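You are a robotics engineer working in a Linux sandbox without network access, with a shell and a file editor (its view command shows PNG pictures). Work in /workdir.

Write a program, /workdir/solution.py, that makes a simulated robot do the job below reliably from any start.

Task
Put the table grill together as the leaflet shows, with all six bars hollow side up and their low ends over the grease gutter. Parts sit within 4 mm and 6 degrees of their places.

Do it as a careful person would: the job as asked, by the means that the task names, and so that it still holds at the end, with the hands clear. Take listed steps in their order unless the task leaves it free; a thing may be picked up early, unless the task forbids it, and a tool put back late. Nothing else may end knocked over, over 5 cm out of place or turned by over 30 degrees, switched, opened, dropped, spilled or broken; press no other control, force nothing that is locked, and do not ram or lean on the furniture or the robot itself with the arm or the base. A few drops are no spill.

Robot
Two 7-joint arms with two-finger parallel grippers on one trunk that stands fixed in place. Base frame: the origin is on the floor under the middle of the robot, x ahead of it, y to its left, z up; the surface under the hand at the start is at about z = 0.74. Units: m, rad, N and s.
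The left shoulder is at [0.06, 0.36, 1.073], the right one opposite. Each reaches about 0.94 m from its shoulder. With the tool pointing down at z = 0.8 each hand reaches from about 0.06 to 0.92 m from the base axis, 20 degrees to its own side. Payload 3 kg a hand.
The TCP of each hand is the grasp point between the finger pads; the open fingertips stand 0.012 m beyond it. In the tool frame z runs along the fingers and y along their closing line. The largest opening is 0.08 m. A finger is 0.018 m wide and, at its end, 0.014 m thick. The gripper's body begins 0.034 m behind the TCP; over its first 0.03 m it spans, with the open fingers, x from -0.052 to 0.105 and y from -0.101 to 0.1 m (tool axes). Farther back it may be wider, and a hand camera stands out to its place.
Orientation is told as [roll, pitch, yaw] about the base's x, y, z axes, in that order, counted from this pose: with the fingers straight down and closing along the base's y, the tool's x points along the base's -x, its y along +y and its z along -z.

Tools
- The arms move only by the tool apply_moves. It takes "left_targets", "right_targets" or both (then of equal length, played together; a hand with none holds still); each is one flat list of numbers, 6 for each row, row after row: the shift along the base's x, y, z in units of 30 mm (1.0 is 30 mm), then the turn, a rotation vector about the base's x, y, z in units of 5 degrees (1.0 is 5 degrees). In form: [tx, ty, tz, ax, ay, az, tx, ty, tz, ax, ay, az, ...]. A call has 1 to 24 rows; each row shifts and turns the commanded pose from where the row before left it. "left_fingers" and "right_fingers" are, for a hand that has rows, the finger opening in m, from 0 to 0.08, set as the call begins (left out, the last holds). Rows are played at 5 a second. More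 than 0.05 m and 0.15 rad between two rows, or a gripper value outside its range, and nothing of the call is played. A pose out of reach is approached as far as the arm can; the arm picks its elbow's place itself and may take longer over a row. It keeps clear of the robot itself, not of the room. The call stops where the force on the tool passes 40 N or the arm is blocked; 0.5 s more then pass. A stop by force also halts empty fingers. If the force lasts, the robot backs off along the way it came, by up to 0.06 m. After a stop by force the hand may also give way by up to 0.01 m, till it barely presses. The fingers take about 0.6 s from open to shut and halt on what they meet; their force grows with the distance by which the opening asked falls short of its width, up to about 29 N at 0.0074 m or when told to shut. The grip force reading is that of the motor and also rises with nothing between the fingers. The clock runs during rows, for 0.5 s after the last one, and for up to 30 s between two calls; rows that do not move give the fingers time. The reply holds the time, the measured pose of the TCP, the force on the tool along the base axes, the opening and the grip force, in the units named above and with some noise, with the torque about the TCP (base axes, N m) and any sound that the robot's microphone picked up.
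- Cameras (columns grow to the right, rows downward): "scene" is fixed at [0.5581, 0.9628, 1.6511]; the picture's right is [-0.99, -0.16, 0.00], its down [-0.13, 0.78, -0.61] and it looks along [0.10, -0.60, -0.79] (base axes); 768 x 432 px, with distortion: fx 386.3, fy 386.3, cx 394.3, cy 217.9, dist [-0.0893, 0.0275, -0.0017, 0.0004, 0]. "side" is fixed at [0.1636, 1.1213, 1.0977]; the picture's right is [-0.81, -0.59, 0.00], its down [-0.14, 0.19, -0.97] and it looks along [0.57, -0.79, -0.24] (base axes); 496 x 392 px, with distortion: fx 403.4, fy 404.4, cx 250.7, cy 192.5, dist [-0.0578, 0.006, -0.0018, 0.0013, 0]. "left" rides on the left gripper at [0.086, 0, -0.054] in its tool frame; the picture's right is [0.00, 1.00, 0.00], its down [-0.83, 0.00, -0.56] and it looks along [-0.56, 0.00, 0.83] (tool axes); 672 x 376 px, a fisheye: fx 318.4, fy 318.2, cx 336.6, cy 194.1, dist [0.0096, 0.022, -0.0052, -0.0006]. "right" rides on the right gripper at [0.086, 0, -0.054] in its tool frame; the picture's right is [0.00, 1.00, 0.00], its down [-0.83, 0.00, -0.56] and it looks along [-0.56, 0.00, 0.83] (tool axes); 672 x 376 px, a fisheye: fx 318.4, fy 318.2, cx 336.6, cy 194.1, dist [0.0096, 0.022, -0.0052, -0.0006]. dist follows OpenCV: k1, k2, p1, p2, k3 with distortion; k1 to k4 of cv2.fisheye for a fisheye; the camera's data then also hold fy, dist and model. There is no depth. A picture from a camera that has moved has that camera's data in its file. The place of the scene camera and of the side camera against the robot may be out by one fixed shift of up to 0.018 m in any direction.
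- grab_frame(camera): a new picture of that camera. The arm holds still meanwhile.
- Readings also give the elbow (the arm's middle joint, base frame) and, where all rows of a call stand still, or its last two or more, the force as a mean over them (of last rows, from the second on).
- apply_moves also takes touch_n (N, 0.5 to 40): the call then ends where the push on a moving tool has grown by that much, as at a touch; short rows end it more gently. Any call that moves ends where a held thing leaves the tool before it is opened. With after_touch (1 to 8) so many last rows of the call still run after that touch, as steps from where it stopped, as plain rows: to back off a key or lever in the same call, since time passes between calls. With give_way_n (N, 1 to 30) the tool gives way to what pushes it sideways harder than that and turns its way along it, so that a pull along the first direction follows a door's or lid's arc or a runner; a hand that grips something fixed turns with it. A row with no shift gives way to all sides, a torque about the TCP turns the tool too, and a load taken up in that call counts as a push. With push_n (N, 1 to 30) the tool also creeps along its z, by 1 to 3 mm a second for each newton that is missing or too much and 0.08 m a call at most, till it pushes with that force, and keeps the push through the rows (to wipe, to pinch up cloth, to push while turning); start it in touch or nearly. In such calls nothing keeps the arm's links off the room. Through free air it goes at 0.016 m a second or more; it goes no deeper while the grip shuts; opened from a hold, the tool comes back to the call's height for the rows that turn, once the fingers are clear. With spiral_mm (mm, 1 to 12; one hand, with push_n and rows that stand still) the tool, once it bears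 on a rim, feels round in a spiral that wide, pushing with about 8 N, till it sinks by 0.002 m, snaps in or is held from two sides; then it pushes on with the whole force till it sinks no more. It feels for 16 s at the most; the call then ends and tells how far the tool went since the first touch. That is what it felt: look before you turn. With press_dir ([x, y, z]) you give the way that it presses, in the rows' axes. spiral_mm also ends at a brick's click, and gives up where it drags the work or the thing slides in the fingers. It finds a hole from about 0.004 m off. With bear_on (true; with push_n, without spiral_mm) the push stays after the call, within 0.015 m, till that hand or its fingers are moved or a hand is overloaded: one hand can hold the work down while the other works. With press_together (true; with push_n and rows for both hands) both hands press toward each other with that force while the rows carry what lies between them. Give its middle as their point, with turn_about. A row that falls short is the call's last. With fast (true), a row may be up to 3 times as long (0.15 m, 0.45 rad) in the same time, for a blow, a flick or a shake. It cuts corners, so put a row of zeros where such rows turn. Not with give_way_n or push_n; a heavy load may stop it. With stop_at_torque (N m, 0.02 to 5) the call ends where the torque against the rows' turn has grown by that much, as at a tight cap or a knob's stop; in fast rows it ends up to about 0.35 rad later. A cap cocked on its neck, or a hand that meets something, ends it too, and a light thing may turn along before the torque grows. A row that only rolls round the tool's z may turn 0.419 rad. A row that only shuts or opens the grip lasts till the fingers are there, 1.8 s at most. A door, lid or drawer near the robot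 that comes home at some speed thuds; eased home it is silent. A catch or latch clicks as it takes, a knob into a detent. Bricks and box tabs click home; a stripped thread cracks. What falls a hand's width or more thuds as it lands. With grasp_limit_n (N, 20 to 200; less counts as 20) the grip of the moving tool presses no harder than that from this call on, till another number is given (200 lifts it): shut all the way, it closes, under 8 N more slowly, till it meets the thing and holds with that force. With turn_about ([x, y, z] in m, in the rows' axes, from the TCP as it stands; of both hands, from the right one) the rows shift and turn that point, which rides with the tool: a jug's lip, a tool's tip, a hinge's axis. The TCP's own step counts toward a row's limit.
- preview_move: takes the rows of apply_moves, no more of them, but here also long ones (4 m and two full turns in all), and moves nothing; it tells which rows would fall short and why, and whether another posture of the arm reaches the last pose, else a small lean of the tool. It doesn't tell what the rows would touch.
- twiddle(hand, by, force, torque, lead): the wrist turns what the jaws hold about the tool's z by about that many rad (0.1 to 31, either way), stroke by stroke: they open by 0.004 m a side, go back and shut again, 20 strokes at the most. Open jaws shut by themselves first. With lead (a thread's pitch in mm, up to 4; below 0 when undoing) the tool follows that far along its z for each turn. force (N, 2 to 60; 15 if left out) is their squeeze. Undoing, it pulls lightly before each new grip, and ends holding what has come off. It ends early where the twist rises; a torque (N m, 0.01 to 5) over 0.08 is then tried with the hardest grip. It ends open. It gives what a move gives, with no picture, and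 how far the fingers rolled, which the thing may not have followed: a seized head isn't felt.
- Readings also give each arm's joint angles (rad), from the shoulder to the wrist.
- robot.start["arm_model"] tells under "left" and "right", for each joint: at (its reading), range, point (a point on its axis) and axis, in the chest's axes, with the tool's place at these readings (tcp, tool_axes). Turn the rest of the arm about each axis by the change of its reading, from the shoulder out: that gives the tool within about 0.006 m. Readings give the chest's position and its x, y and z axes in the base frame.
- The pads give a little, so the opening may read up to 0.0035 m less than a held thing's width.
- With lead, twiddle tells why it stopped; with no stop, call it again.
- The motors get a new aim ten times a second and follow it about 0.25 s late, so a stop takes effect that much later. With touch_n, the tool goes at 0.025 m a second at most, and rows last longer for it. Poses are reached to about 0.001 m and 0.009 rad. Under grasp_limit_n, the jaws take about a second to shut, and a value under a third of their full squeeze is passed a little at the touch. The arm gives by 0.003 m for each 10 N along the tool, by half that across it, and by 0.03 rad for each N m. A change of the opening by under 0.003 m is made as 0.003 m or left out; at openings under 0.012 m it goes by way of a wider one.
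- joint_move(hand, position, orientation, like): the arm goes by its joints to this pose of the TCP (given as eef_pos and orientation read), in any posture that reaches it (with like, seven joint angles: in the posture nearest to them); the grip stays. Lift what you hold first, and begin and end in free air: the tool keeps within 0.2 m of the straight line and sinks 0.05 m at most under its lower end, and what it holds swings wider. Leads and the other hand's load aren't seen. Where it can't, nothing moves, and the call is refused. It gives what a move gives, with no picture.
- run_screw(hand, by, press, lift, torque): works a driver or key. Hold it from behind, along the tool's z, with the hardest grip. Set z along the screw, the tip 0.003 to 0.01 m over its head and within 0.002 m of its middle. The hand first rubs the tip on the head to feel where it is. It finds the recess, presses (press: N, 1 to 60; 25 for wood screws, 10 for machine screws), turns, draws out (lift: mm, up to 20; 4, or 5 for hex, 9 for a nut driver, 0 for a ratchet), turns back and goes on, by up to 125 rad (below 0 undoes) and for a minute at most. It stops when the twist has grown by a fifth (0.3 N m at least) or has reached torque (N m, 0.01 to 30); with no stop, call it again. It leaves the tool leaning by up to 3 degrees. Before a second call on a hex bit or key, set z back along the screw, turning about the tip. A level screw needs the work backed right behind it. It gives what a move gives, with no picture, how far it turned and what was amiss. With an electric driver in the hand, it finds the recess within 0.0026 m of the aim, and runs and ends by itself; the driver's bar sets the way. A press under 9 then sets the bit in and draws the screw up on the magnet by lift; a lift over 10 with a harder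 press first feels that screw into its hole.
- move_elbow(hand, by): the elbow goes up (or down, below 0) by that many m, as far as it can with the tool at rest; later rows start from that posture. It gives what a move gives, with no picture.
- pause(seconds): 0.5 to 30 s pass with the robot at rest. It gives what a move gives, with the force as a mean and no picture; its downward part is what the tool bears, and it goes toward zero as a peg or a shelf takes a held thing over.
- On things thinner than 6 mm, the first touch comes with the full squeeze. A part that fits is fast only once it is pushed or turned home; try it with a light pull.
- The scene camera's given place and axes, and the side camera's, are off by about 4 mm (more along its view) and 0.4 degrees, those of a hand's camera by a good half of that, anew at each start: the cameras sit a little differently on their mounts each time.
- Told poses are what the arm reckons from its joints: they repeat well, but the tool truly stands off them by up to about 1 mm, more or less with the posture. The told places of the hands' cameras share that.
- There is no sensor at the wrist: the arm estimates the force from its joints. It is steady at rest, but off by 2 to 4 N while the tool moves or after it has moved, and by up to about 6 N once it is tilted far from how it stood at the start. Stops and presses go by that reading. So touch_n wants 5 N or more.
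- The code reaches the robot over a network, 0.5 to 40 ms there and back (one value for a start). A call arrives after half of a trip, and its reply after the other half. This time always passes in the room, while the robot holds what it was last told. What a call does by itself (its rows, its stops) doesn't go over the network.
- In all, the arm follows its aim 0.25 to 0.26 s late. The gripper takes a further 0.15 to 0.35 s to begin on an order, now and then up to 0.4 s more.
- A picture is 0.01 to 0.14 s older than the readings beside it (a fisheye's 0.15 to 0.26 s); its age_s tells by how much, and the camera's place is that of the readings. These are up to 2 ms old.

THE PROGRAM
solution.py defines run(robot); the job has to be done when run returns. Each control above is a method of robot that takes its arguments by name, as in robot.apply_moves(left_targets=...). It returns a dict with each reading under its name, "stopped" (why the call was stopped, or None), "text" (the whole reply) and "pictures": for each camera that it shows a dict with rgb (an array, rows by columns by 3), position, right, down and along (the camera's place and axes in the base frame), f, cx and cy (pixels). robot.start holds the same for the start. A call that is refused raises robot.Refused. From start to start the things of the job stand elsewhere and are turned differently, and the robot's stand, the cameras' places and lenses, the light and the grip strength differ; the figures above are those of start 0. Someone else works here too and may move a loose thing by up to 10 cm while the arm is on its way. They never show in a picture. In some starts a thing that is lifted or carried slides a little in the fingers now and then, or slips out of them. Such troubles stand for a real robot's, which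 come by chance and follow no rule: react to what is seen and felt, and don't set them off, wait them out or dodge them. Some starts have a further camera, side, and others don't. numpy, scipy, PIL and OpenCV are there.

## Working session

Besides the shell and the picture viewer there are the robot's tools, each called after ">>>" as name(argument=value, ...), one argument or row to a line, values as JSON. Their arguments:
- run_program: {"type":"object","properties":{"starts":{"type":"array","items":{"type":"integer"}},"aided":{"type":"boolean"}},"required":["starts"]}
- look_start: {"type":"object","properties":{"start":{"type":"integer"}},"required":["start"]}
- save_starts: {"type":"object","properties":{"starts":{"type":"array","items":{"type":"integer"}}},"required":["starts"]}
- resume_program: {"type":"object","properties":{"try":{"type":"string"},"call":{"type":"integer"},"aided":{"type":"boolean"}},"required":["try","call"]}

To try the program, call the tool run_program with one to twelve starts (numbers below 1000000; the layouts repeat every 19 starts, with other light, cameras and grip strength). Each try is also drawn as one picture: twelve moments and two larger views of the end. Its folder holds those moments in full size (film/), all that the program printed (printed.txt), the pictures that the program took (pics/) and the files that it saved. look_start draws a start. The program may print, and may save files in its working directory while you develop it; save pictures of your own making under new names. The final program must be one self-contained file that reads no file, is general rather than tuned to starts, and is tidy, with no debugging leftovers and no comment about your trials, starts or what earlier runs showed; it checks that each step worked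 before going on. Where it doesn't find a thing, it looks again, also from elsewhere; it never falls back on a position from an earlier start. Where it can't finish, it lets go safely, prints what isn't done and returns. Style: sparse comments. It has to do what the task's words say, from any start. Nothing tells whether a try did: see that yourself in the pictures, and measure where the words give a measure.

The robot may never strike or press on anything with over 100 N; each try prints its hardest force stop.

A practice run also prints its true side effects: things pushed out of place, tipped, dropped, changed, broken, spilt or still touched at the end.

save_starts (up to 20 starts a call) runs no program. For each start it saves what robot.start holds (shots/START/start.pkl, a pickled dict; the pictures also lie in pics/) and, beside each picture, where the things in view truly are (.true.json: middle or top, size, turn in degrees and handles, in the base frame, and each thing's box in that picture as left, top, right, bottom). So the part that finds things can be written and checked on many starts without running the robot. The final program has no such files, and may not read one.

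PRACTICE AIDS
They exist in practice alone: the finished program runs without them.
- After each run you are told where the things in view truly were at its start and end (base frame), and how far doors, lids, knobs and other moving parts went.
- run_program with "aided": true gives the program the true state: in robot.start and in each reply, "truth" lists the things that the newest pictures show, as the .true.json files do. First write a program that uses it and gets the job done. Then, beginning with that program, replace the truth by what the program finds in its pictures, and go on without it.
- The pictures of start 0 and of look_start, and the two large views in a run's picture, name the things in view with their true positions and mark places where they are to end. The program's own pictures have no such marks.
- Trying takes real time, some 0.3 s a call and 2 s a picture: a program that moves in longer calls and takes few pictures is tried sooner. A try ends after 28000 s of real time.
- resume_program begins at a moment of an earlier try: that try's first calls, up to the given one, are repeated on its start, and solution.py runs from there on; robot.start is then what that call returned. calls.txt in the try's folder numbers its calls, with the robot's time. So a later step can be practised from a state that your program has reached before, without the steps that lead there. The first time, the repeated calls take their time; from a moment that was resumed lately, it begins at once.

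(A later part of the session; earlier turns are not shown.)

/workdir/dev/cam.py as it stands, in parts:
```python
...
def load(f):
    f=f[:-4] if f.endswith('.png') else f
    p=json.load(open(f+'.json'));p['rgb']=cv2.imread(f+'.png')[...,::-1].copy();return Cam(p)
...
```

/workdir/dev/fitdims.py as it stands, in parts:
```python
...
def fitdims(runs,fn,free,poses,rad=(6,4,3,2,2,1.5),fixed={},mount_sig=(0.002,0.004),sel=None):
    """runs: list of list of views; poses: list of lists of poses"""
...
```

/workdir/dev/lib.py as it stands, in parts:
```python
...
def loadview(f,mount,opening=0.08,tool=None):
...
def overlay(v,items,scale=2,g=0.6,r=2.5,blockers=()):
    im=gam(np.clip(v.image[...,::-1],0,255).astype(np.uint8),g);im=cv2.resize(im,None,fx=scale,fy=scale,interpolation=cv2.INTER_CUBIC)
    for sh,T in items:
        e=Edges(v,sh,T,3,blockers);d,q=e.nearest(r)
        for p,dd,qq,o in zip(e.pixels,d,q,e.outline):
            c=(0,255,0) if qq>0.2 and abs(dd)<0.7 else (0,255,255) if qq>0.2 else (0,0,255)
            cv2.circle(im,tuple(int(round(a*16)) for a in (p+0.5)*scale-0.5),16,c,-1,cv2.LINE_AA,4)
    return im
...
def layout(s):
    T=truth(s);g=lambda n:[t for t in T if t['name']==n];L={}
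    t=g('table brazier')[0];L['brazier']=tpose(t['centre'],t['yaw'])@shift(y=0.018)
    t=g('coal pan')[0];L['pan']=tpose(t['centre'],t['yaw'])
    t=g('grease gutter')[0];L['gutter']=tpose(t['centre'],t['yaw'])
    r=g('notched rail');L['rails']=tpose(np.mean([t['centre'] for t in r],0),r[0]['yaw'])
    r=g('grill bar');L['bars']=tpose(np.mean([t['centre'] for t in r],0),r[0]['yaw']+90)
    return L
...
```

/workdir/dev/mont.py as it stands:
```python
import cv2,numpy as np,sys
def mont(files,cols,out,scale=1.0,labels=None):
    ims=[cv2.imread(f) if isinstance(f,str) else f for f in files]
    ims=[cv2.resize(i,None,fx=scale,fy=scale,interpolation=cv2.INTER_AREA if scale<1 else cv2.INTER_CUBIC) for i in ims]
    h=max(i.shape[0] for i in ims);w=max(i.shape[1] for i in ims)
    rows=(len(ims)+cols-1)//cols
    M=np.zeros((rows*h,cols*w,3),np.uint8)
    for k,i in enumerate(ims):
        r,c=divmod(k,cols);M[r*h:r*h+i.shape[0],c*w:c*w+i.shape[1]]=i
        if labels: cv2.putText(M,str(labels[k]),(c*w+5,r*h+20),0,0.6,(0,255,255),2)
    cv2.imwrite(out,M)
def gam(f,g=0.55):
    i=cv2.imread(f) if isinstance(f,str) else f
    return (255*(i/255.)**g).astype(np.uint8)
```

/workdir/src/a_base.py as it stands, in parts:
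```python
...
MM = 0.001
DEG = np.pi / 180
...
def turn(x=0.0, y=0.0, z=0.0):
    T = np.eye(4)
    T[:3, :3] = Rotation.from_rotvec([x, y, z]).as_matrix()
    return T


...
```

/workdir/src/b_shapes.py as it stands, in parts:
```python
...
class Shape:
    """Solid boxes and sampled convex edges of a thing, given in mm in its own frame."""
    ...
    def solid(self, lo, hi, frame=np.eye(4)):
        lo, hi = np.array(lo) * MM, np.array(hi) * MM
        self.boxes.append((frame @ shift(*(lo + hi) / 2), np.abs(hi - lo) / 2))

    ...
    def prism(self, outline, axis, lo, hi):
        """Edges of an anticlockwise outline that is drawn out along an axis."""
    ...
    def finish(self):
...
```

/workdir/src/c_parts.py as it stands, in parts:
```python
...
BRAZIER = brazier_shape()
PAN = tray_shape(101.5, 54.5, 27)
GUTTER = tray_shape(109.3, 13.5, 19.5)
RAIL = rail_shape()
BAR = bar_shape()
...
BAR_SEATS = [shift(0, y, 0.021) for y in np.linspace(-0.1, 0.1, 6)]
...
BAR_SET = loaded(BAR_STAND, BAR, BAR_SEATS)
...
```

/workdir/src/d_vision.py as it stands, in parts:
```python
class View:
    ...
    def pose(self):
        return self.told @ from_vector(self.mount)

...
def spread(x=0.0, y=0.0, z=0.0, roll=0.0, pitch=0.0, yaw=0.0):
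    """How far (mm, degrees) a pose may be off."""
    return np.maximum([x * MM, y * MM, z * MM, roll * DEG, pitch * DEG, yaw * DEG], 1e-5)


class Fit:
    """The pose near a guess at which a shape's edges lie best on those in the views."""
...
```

View /workdir/runs/010_start0/film.png

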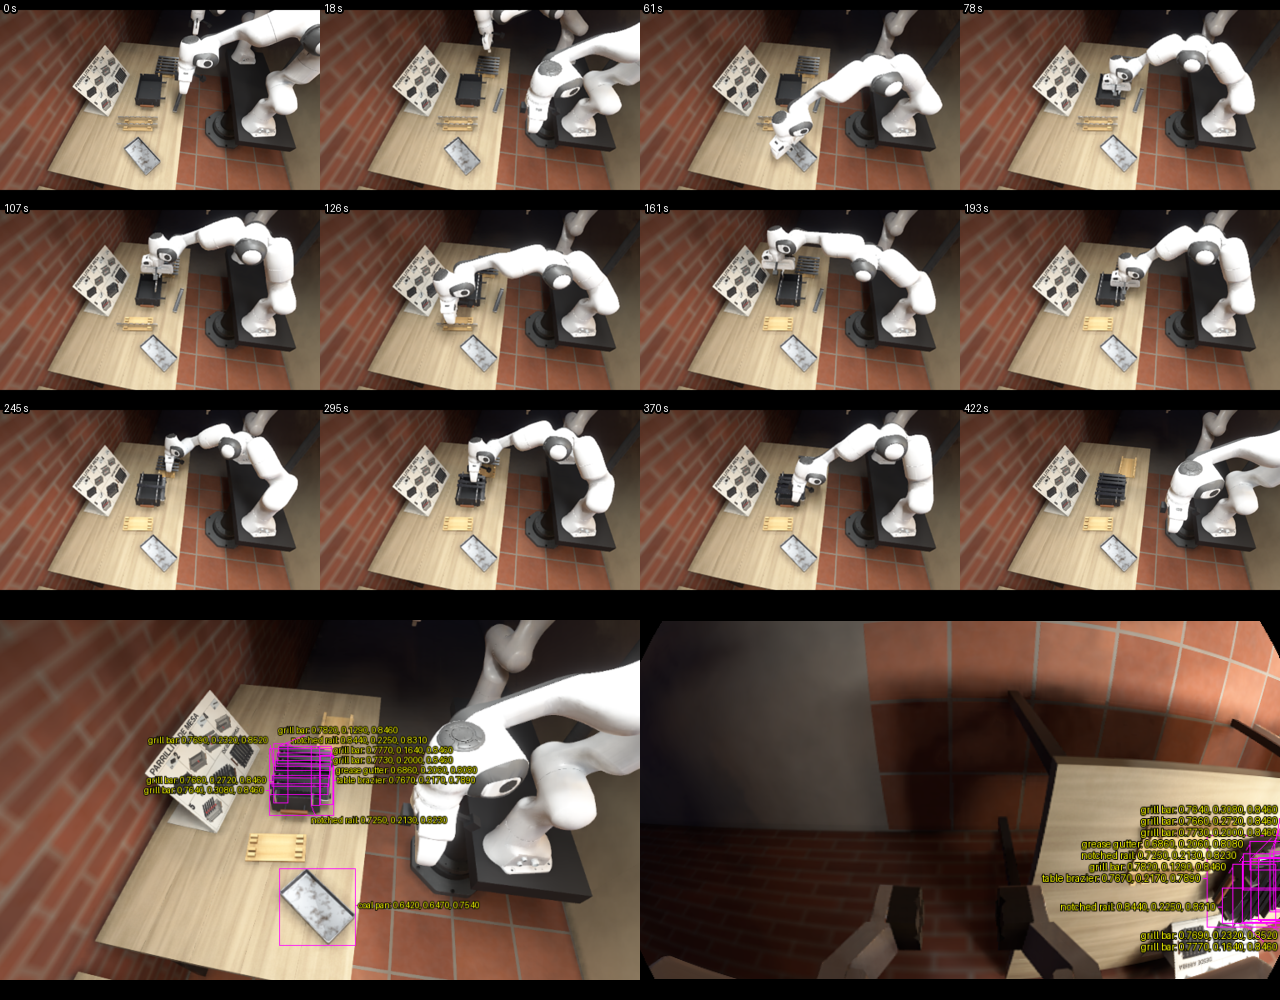

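```bash
cd /workdir; cut -c1-170 runs/010_start0/trace.txt | sed -n 141,240p
```

```text
       play left ok None miss [-0.3  0.4 -0.1] [-0.1 -0.   0.2] F [-0.1  0.3 -0.8] w 23.4
place left bar [ 54.  -12.   98.4] [ 3. -3. 90.] t 235 cpu 27
     fit bar v [38] d [ 0.3 -0.2  0.1] [-0.5 -1.1  0.1] sup 0.72 n 60 err [0.1 0.2 0.7 1.5 0.7 0.2]
     fit brazier v [38] d [-0.3 -0.2 -0.6] [-0.  -0.  -0.1] sup 0.83 n 221 err [0.1 0.2 0.2 0.1 0.1 0.1]
     fit bar v [39] d [-0.1  0.4 -0.1] [ 0.7  0.2 -0.1] sup 0.70 n 61 err [0.1 0.2 0.6 1.5 0.6 0.1]
     fit brazier v [38, 39] d [-0.3  0.4  0.6] [0.  0.  0.1] sup 0.81 n 410 err [0.1 0.1 0.1 0.1 0.1 0.1]
       play left ok None miss [-0.3 -0.1 -0.7] [0.1 0.  0.1] F [ 2.2 -0.8  0.8] w 27.0
inspect left bar 4 t 251 cpu 28
       play left ok None miss [ 0.5  0.6 -0.7] [-0.1 -0.3 -0. ] F [ 0.   1.  -1.5] w 27.4
     fit brazier v [40] d [ 0.2 -0.2 -0.2] [-0.  0. -0.] sup 0.85 n 245 err [0.1 0.2 0.2 0.1 0.1 0.1]
     fit bar v [40] d [-2.2  0.4  1.1] [-0.1 -0.7  0.2] sup 0.78 n 116 err [0.3 0.4 0.9 1.8 0.7 0.1]
  => error [-2.2  0.4  1.1] [-0.1 -0.7  0.2]
pick left bar [-36.   0.  18.] [  0. 180.   0.] t 252 cpu 28
       play left ok None miss [-0.5  0.1  0.2] [-0.1 -0.  -0.1] F [ 0.3 -0.3 -0.2] w 27.4
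     fit set v [41] d [ 0.5  0.1 -1.2] [0. 0. 0.] sup 0.87 n 312 err [0.2 0.1 0.4 0.1 0.1 0.1]
       play left ok None miss [-1.   0.2  0.6] [-0.   0.1 -0.2] F [1.  1.  0.8] w 27.4
     fit set v [41, 42] d [-0.   0.   0.7] [-0.  0.  0.] sup 0.82 n 493 err [0.1 0.1 0.2 0.1 0.1 0.1]
     fit bar v [41, 42] d [-0.4  0.2 -1.1] [-0.  -0.2 -0. ] sup 0.85 n 210 err [0.2 0.2 0.3 0.9 0.2 0.1]
       play left ok None miss [-0.5  0.7  0.5] [-0.  -0.2 -0.2] F [ 0.5 -0.2  0.2] w 27.4
       play left ok None miss [-0.1 -0.1  0.1] [-0.  -0.2 -0.1] F [ 0.8  1.2 -0.3] w 23.2
place left bar [-54.  -12.   98.4] [ 3. -3. 90.] t 265 cpu 28
     fit bar v [43] d [ 0.1 -0.4  1.1] [-0.7  0.8  0.1] sup 0.77 n 51 err [0.2 0.2 0.6 1.3 0.7 0.2]
     fit brazier v [43] d [ 0.6 -0.3  0.1] [ 0. -0.  0.] sup 0.88 n 228 err [0.1 0.2 0.2 0.1 0.1 0.1]
     fit bar v [44] d [ 0.2  0.1 -0.1] [ 0.5 -1.6 -0.2] sup 0.73 n 51 err [0.2 0.2 0.6 1.3 0.8 0.2]
     fit brazier v [43, 44] d [-0.3  0.1 -0. ] [-0.  0.  0.] sup 0.86 n 409 err [0.1 0.1 0.1 0.1 0.1 0.1]
       play left STOP 7.0 miss [-0.9 -0.5 -3.5] [ 0.5 -0.4 -0.2] F [ 0.1 -0.5  1.1] w 23.2
       play left ok None miss [-0.  -0.   0.8] [-0.1  0.1 -0.1] F [ 0.5  0.5 -1.7] w 27.2
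inspect left bar 1 t 280 cpu 29
     fit brazier v [45] d [ 0.  -0.2  0.6] [-0. -0. -0.] sup 0.90 n 217 err [0.1 0.2 0.2 0.1 0.1 0.1]
     fit bar v [45] d [-0.4  0.4 -0.2] [-0.2 -0.4  0.2] sup 0.89 n 116 err [0.4 0.4 0.7 1.8 0.8 0.1]
  => error [-0.4  0.4 -0.2] [-0.2 -0.4  0.2]
pick left bar [-37.7   0.   17.8] [  0. 170.   0.] t 282 cpu 29
       play left ok None miss [-0.5 -0.2  0.2] [0.  0.1 0.1] F [ 1.6 -0.6 -0.5] w 27.2
     fit set v [46] d [ 0.  -0.6 -0.7] [0.  0.  0.1] sup 0.86 n 216 err [0.3 0.1 0.5 0.1 0.1 0.1]
     fit set v [46, 47] d [-0.2  0.   0.1] [0.  0.  0.1] sup 0.84 n 358 err [0.2 0.1 0.2 0.1 0.1 0.1]
     fit bar v [46, 47] d [-0.1  0.6 -0.6] [-0.1 -0.1 -0.2] sup 0.88 n 234 err [0.2 0.2 0.2 0.8 0.1 0.1]
       play left ok None miss [-0.1  0.   0.1] [-0.  -0.1  0. ] F [-0.7  0.9 -0.3] w 23.6
place left bar [-90.  -12.   98.4] [ 3. -3. 90.] t 295 cpu 29
     fit bar v [48] d [-0.9  0.1  1.5] [ 0.6 -0.1  0.2] sup 0.87 n 48 err [0.2 0.2 0.6 0.9 0.7 0.2]
     fit brazier v [48] d [-0.1  0.2 -0.1] [ 0.  -0.  -0.1] sup 0.87 n 187 err [0.2 0.2 0.2 0.1 0.1 0.1]
     fit bar v [49] d [-0.1 -0.3  1.8] [-0.3  1.1 -0. ] sup 0.67 n 48 err [0.3 0.2 0.7 0.9 1.  0.2]
     fit brazier v [48, 49] d [ 0.2  0.3 -0.3] [-0.  -0.  -0.1] sup 0.79 n 332 err [0.1 0.2 0.2 0.1 0.1 0.1]
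       play left ok 7.0 miss [-0.7 -0.5 -3. ] [ 0.4  0.2 -0.2] F [-1.5  0.2  3.8] w 23.6
       play left ok None miss [-0.4  0.2 -1.4] [ 0.1  0.1 -0. ] F [ 0.7  1.2 -0.8] w 26.4
       play left ok None miss [0.4 0.5 3.1] [-0.4  0.1  0.1] F [ 1.4  0.1 -0.5] w 26.6
inspect left bar 0 t 314 cpu 30
     fit brazier v [50] d [ 0.3 -0.7  1.2] [-0.  -0.   0.2] sup 0.89 n 211 err [0.2 0.2 0.3 0.1 0.1 0.1]
     fit bar v [50] d [1.3 0.2 0.2] [ 0.  -0.1  0.6] sup 0.86 n 116 err [0.4 0.4 0.7 1.8 0.8 0.1]
  => error [1.3 0.2 0.2] [ 0.  -0.1  0.6]
pick right bar [-27.4   0.   17.4] [  0. 160.   0.] t 316 cpu 30
       play right ok None miss [ 0.5 -0.1  1.3] [ 0.  -0.2 -0.1] F [-2.4 -0.7 -1. ] w 27.6
     fit set v [51] d [-0.9 -0.1 -0.7] [0.  0.  0.2] sup 0.86 n 104 err [0.4 0.2 0.6 0.1 0.1 0.1]
     fit set v [51, 52] d [0.2 0.6 0.3] [-0.   0.  -0.2] sup 0.85 n 172 err [0.3 0.1 0.3 0.1 0.1 0.1]
     fit bar v [51, 52] d [-0.1  0.1  0.1] [0.2 0.1 0. ] sup 0.88 n 201 err [0.2 0.2 0.2 0.7 0.1 0.1]
       play right ok None miss [ 0.1 -0.1  0.4] [ 0.1 -0.  -0.1] F [-0.2 -3.6  0.3] w 23.6
place right bar [ 90.  -12.   98.4] [ 3. -3. 90.] t 330 cpu 30
       play right ok None miss [0.5 0.7 1. ] [0.1 0.  0.2] F [-0.3 -2.1 -0.3] w 23.6
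     fit bar v [53] d [-1.6 -0.3  0.6] [0.  0.4 0.1] sup 0.78 n 57 err [0.1 0.1 0.2 0.5 0.2 0.2]
     fit brazier v [53] d [-1.4 -0.8 -0.1] [0.  0.  0.1] sup 0.73 n 50 err [0.3 0.6 0.7 0.1 0.1 0.3]
       play right ok 7.0 miss [0.7 0.8 0.5] [-0.1  0.1 -0.2] F [ 0.8 -0.2  0.1] w 23.6
     fit bar v [54] d [-0.  -0.3  0.3] [ 0.1 -0.1  0. ] sup 0.81 n 57 err [0.1 0.1 0.2 0.5 0.1 0.2]
     fit brazier v [53, 54] d [ 0.  -0.3  0.2] [-0. -0.  0.] sup 0.56 n 122 err [0.3 0.4 0.6 0.1 0.1 0.2]
       play right ok 7.0 miss [-0.5  0.2 -1.4] [-0.   0.   0.3] F [ 1.1 -2.2  2. ] w 23.6
       play right ok None miss [-0.3 -0.3 -0.9] [-0.1 -0.   0.2] F [ 0.  -3.7  2.4] w 26.4
inspect right bar 5 t 346 cpu 31
     fit brazier v [55] d [ 0.6  1.1 -0.6] [ 0.  -0.   0.1] sup 0.70 n 165 err [0.2 0.3 0.4 0.1 0.1 0.2]
     fit bar v [55] d [ 0.3  0.7 -1.2] [-0.   0.3 -0.1] sup 0.85 n 126 err [0.6 0.4 1.1 1.7 0.5 0.1]
  => error [ 0.3  0.7 -1.2] [-0.   0.3 -0.1]
       play right ok None miss [-0.5 -0.6  0.9] [-0.3 -0.1 -0.2] F [-0.5 -2.5 -0.5] w 26.8
```

```bash
cd /workdir/dev; cat >> lib.py <<'E'
def runviews(d):
    d=glob.glob('/workdir/runs/'+d+'*')[0];log=json.load(open(d+'/log.json'))
    F=[f for f in sorted(glob.glob(d+'/pics/*.png')) if re.search(r'_(left|right)\.png',f) and not os.path.basename(f).startswith('000')]
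    last={l['arm']:np.array(l['mount']) for l in log}
    class L(dict):
        def __missing__(s,i):
            l=log[i];v=loadview(F[i],last[l['arm']],l['opening'],np.array(l['tool']));s[i]=v;return v
    V=L();V.files=F;V.log=log;V.dir=d
    V.fits=json.load(open(d+'/fits.json')) if os.path.exists(d+'/fits.json') else []
    return V
SH=dict(brazier=BRAZIER,pan=PAN,gutter=GUTTER,rail=RAIL,bar=BAR)
E
cat > show.py <<'E'
from lib import *
V=runviews(sys.argv[1]);ims=[];lab=[]
for a in sys.argv[2:]:
    i=int(a.rstrip('o'))
    items=[(SH[f['shape']],np.array(f['pose'])) for f in V.fits if f['views'][-1]==i and f['shape'] in SH] if a.endswith('o') else []
    ims.append(overlay(V[i],items,1.4,0.6));lab.append(a)
mont(ims,2,'m1.png',1,lab)
E
OMP_NUM_THREADS=1 python3 show.py 010 40 44 45 49 50 55
```

```text
(no output)
```

View /workdir/dev/m1.png

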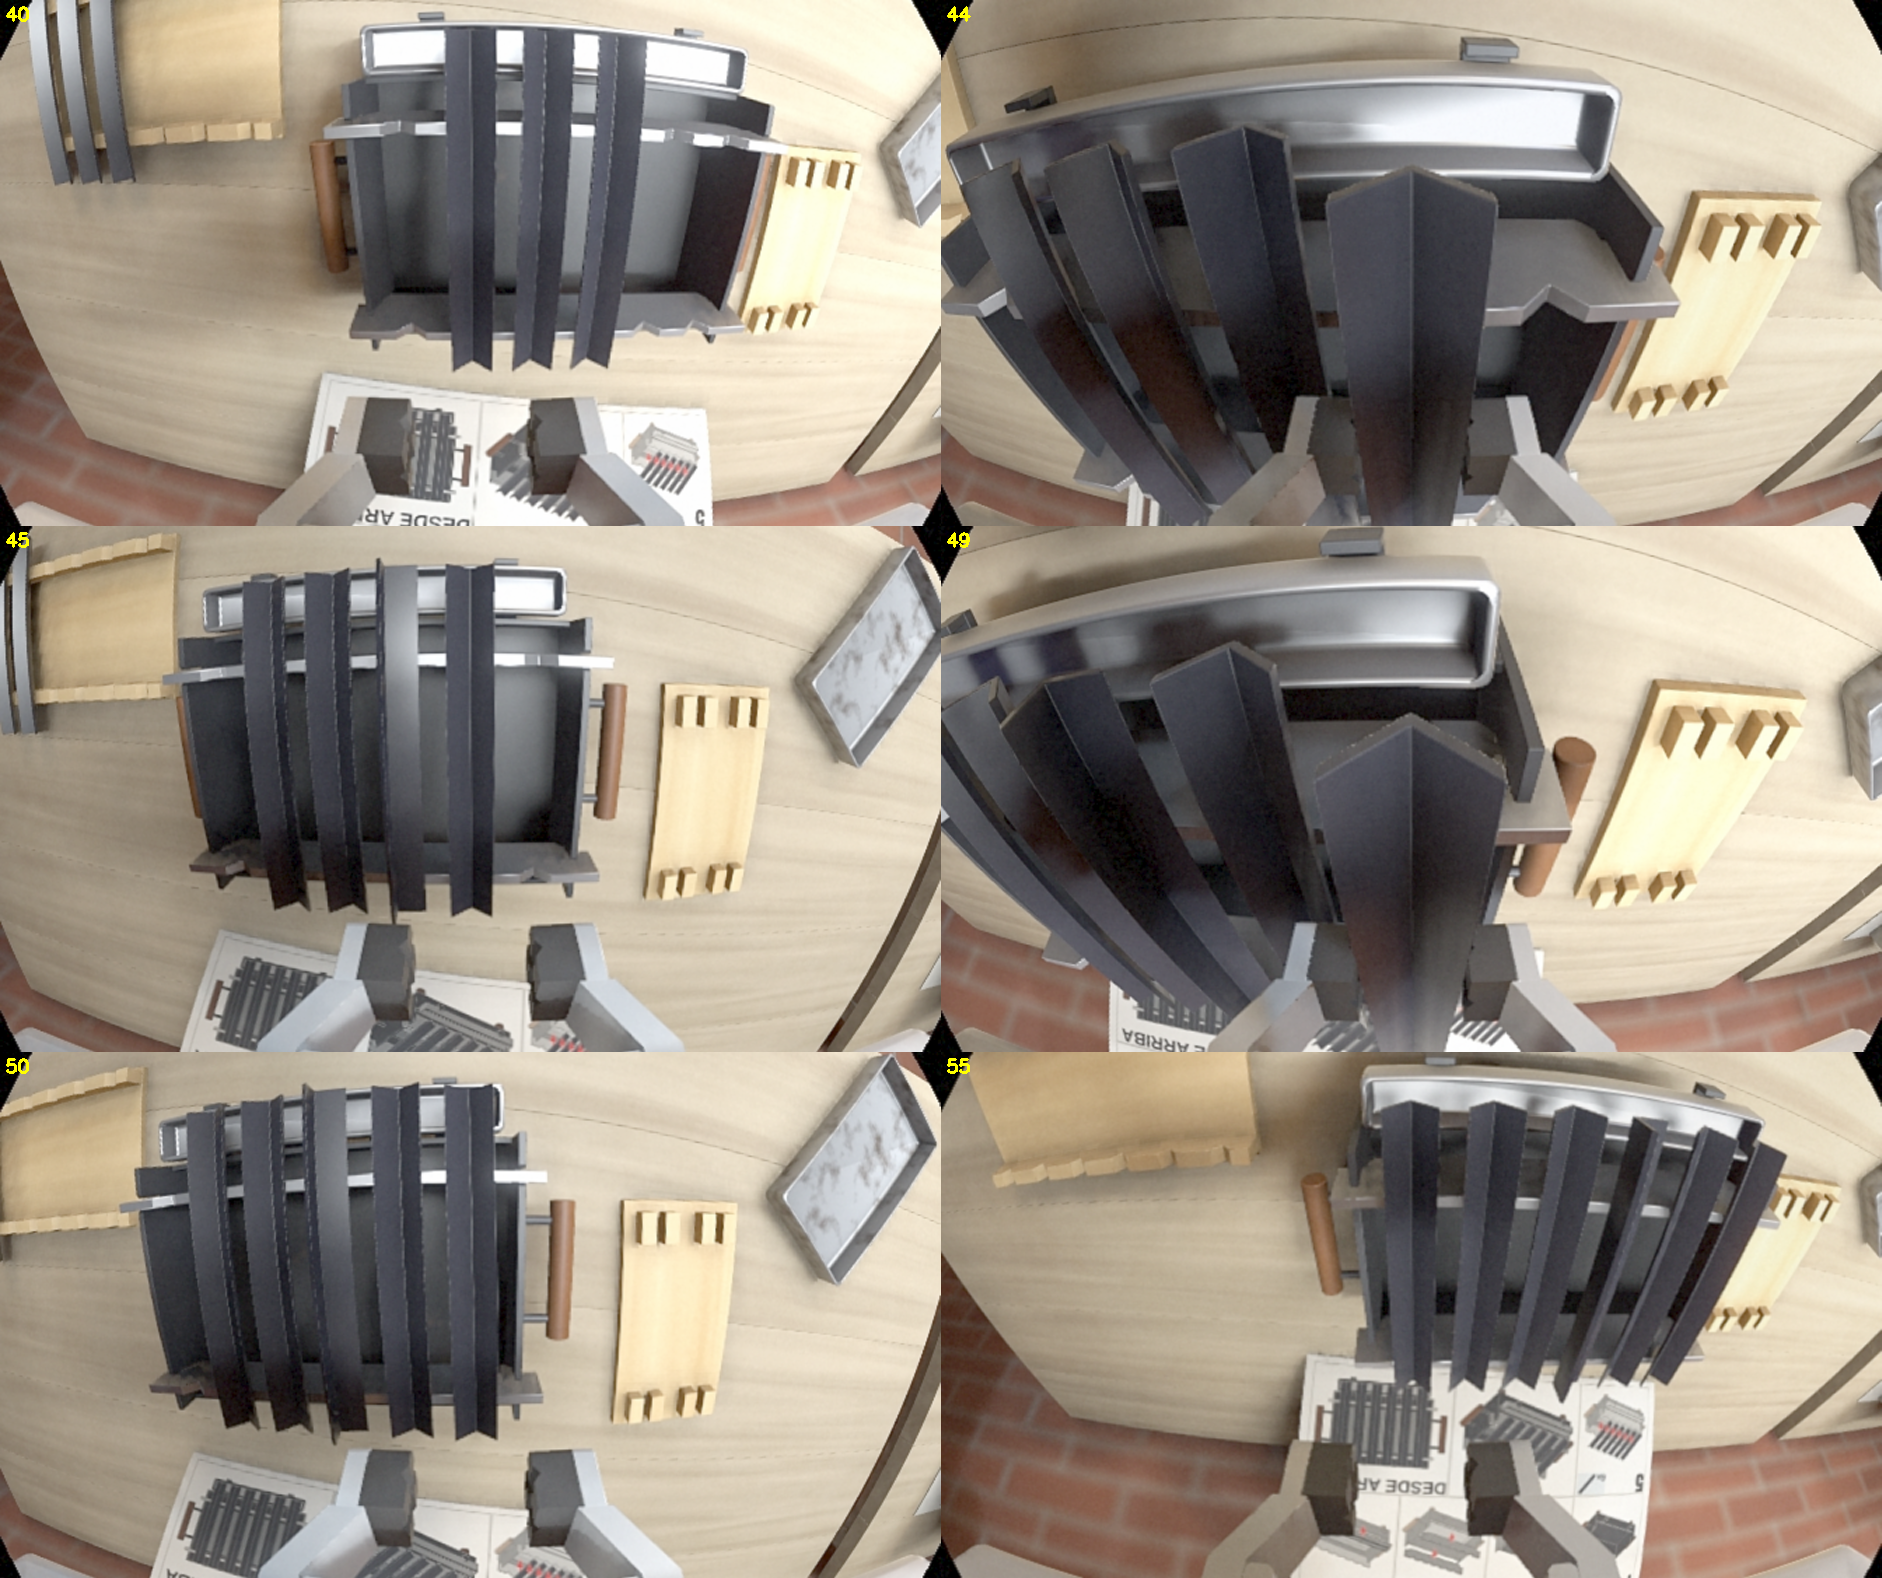

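```bash
cd /workdir/dev; cat fitdims.py; python3 -c "
from lib import *
V=runviews('010')
ims=[]
for i,(x0,y0) in ((27,(250,30)),(44,(240,90)),(28,(240,90)),(45,(260,180))):
    im=gam(cv2.imread(V.files[i]),0.55)[y0:y0+130,x0:x0+190]
    ims.append(cv2.resize(im,None,fx=5,fy=5,interpolation=cv2.INTER_CUBIC))
mont(ims,2,'m1.png')"
```

```text
from lib import *
import inspect
from scipy.optimize import least_squares
def fitdims(runs,fn,free,poses,rad=(6,4,3,2,2,1.5),fixed={},mount_sig=(0.002,0.004),sel=None):
    """runs: list of list of views; poses: list of lists of poses"""
    d0={k:v.default for k,v in inspect.signature(fn).parameters.items()};d0.update(fixed)
    for R in rad:
        sh=fn(**d0);var=[]
        L=np.array([np.r_[l[0],l[1]] for l in sh.lines])
        a,b=L[sh.line_of,:3]*MM,L[sh.line_of,3:]*MM;s=np.linalg.norm(sh.points-a,axis=1)/np.linalg.norm(b-a,axis=1)
        for k in free:
            s2=fn(**{**d0,k:d0[k]+0.01});L2=np.array([np.r_[l[0],l[1]] for l in s2.lines]);dL=(L2-L)[sh.line_of]/0.01
            var.append(dL[:,:3]*(1-s[:,None])+dL[:,3:]*s[:,None])
        n=len(free)+sum(6+6*len(P) for P in poses);A=[];B=[];W=[];pri=np.zeros(n);pr=np.zeros(n);pri[:len(free)]=1/0.003
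        o=len(free)
        for views,P in zip(runs,poses):
            pri[o:o+6]=[1/mount_sig[0]]*3+[1/mount_sig[1]]*3;pr[o:o+6]=-views[0].mount
            for j,T in enumerate(P):
                oo=o+6+6*j;pri[oo:oo+6]=[10,10,3000,1e4,1e4,1]
                for v in views:
                    e=Edges(v,sh,T,R,[(sh,U) for U in P if U is not T]);d,q=e.nearest(R)
                    if R>3.5: q=q*e.outline
                    if sel: q=q*sel(e,sh)
                    J=np.zeros((len(d),n));g=e.gain@T[:3,:3]
                    for i in range(len(free)): J[:,i]=(g*var[i][e.index]).sum(1)
                    J[:,o:o+6]=-e.motion(v.pose);J[:,oo:oo+6]=e.motion(T)
                    A.append(J);B.append(d);W.append(q)
            o+=6+6*len(P)
        A=np.vstack(A);B=np.concatenate(B);W=np.concatenate(W);x=np.zeros(n)
        for it in range(8):
            r=B-A@x;w=W/(1+(r/(R/4))**2)**2/8
            x=np.linalg.solve(A.T@(A*w[:,None])+np.diag(pri**2),A.T@(w*B)+pri**2*pr)
        for i,k in enumerate(free): d0[k]+=x[i]/MM
        o=len(free)
        for views,P in zip(runs,poses):
            views[0].mount+=x[o:o+6]
            for j in range(len(P)): P[j]=P[j]@from_vector(x[o+6+6*j:o+12+6*j])
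            o+=6+6*len(P)
    print('med',np.median(np.abs(r[W>0.3])).round(3),{k:round(float(d0[k]),2) for k in free})
    for views,P in zip(runs,poses): print('  mount',(views[0].mount[:3]/MM).round(2),(views[0].mount[3:]/DEG).round(2),[((T[:3,3]/MM).round(1).tolist(),round(float(yaw_of(T)/DEG),2)) for T in P])
    return d0
def runviews(run,hand,sl):
    m=np.zeros(6);return [loadview(f,m) for f in sorted(glob.glob(f'../runs/{run}/pics/*{hand}.png'))[sl]]
```

View /workdir/dev/m1.png

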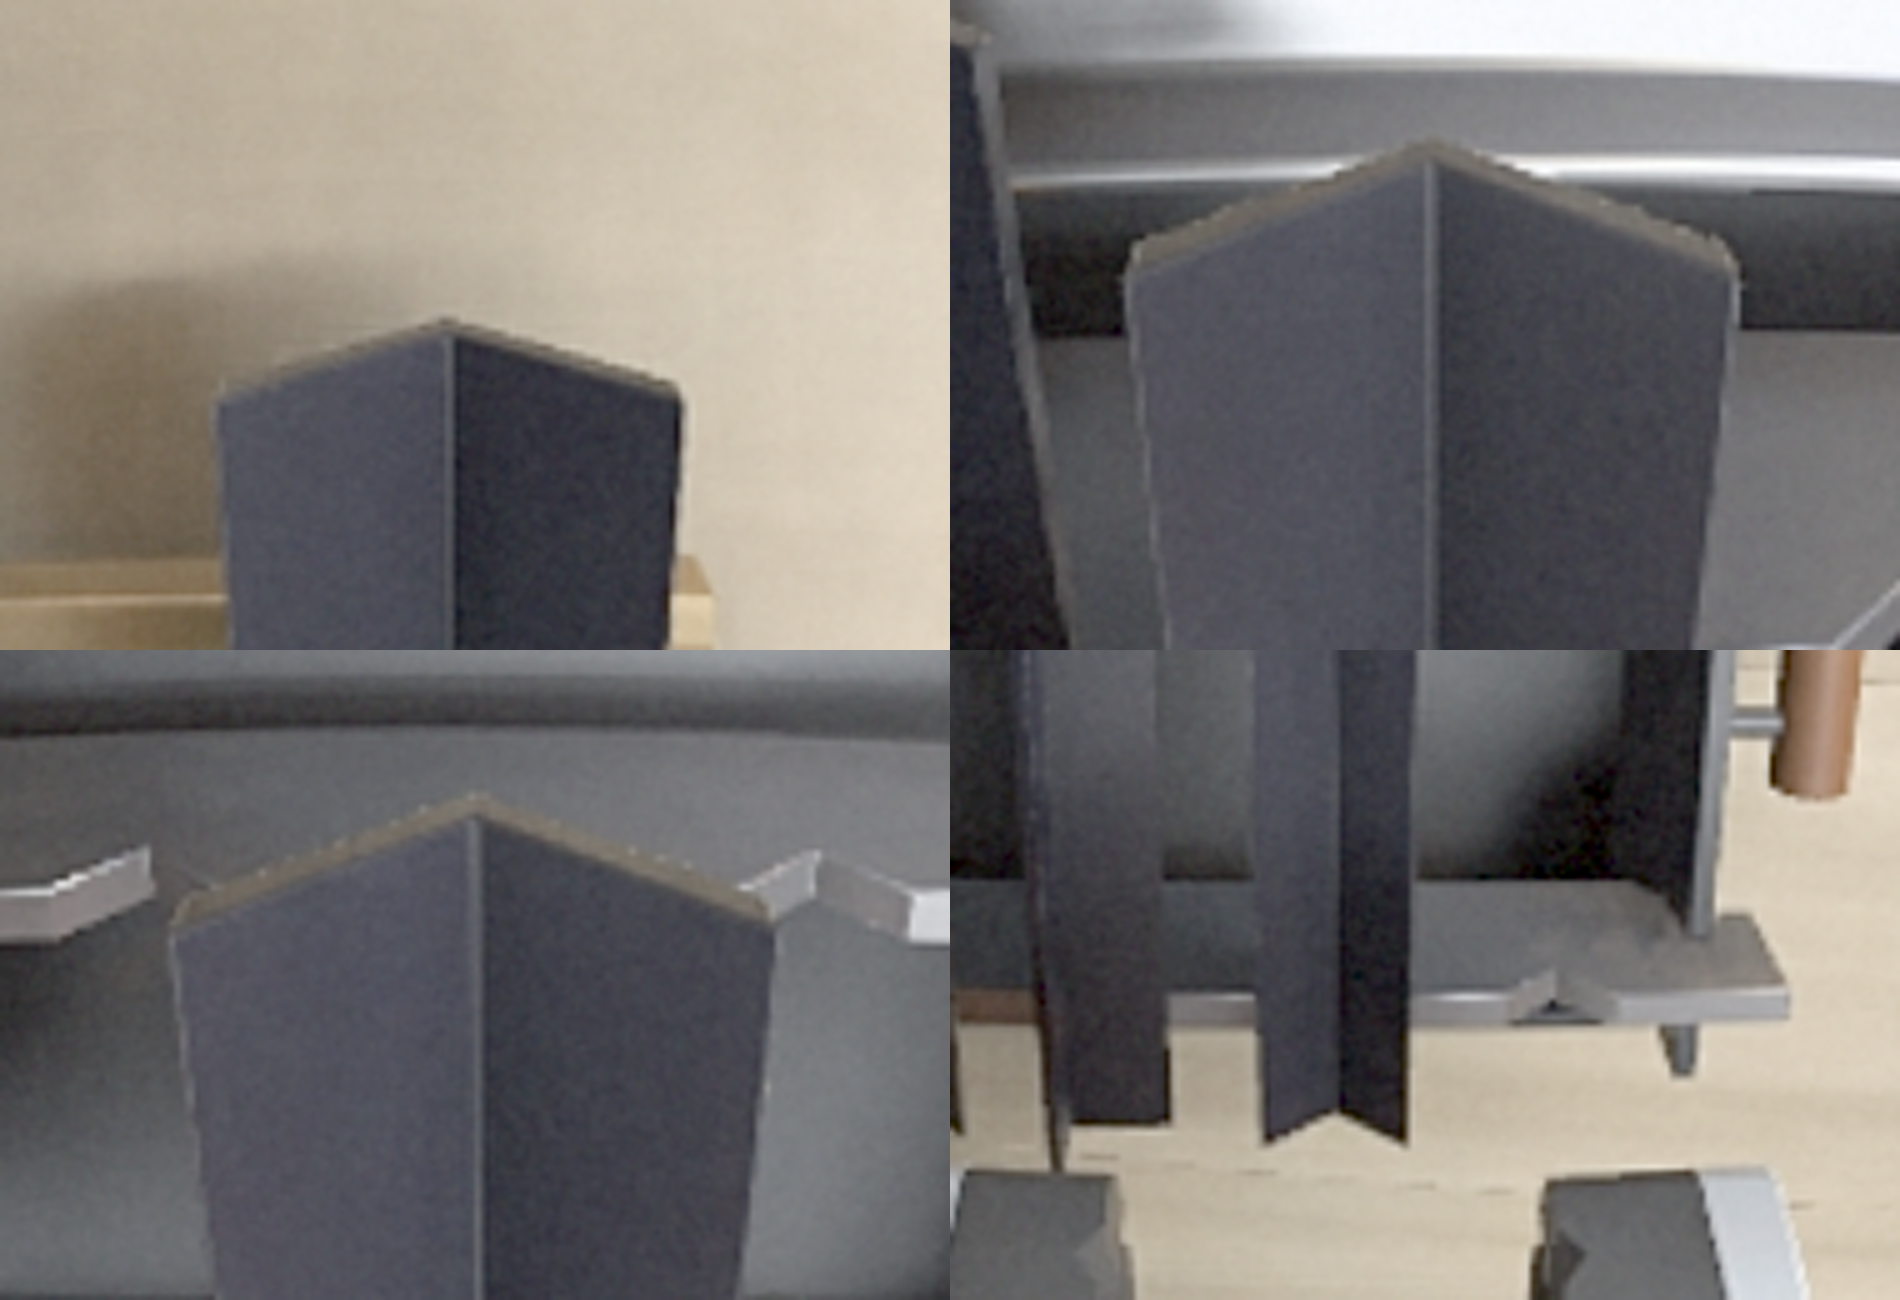

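```bash
cd /workdir/dev; cat > t9.py <<'E'
from lib import *
RV=runviews
from fitdims import fitdims
def bar2(length=95.0,w1=11.8,h1=11.8,w2=12.0,h2=15.0,g=3.2):
    s = Shape(3.0, dark=True)
    s.prism([(0,0),(w1,h1),(w2,h2),(0,g),(-w2,h2),(-w1,h1)],0,-length,length)
    s.solid((-length, 0, 0), (length, 16.5, 2), turn(x=45 * DEG))
    s.solid((-length, 0, 0), (length, 2, 16.5), turn(x=45 * DEG))
    return s.finish()
runs=[];poses=[]
S=layout(0)['bars']
for r,idx in (('009',[0,1,2,3]),('010',[4,26,27])):
    V=RV(r);vs=[V[i] for i in idx if V.log[i]['arm']==V.log[idx[-1]]['arm']]
    f=Fit(BAR_SET,S,vs,spread(3,3,0.1,0,0,1));runs.append(vs);poses.append([f.pose@s for s in BAR_SEATS]);print(vs[0].mount/MM)
for i in range(2): fitdims([runs[i]],bar2,['length','w1','h1','w2','h2','g'],[poses[i]],rad=(3,3,2,2,1.5),mount_sig=(0.0003,0.002))
E
OMP_NUM_THREADS=1 python3 t9.py;  OMP_NUM_THREADS=1 python3 show.py 010 6o 21o 22o 25o 23o 24o
```

```text
[ 0.76156875 -0.2686655  -3.06602032 -0.2184352   0.44306935 -1.77560564]
[-0.33019755 -1.92390356  1.41127447  0.79226475 -0.10256618 -0.93285577]
med 0.188 {'length': 95.12, 'w1': 11.89, 'h1': 9.42, 'w2': 11.87, 'h2': 12.49, 'g': 0.82}
  mount [-0. -0.  0.] [-0.01 -0.01 -0.  ] [([704.8, -201.7, 761.0], 1.81), ([703.4, -161.7, 761.1], 1.81), ([702.2, -121.9, 761.2], 1.81), ([700.7, -81.9, 761.1], 1.82), ([699.4, -41.9, 761.1], 1.77), ([698.1, -1.8, 761.0], 1.77)]
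med 0.172 {'length': 95.07, 'w1': 11.78, 'h1': 13.54, 'w2': 11.98, 'h2': 16.84, 'g': 3.96}
  mount [ 0.   -0.01  0.01] [ 0.02 -0.01 -0.  ] [([703.3, -200.2, 761.0], 1.41), ([702.3, -160.1, 761.0], 1.49), ([701.1, -120.1, 761.1], 1.46), ([700.0, -80.2, 761.1], 1.46), ([698.7, -40.3, 761.0], 1.53), ([697.7, -0.5, 760.9], 1.59)]
```

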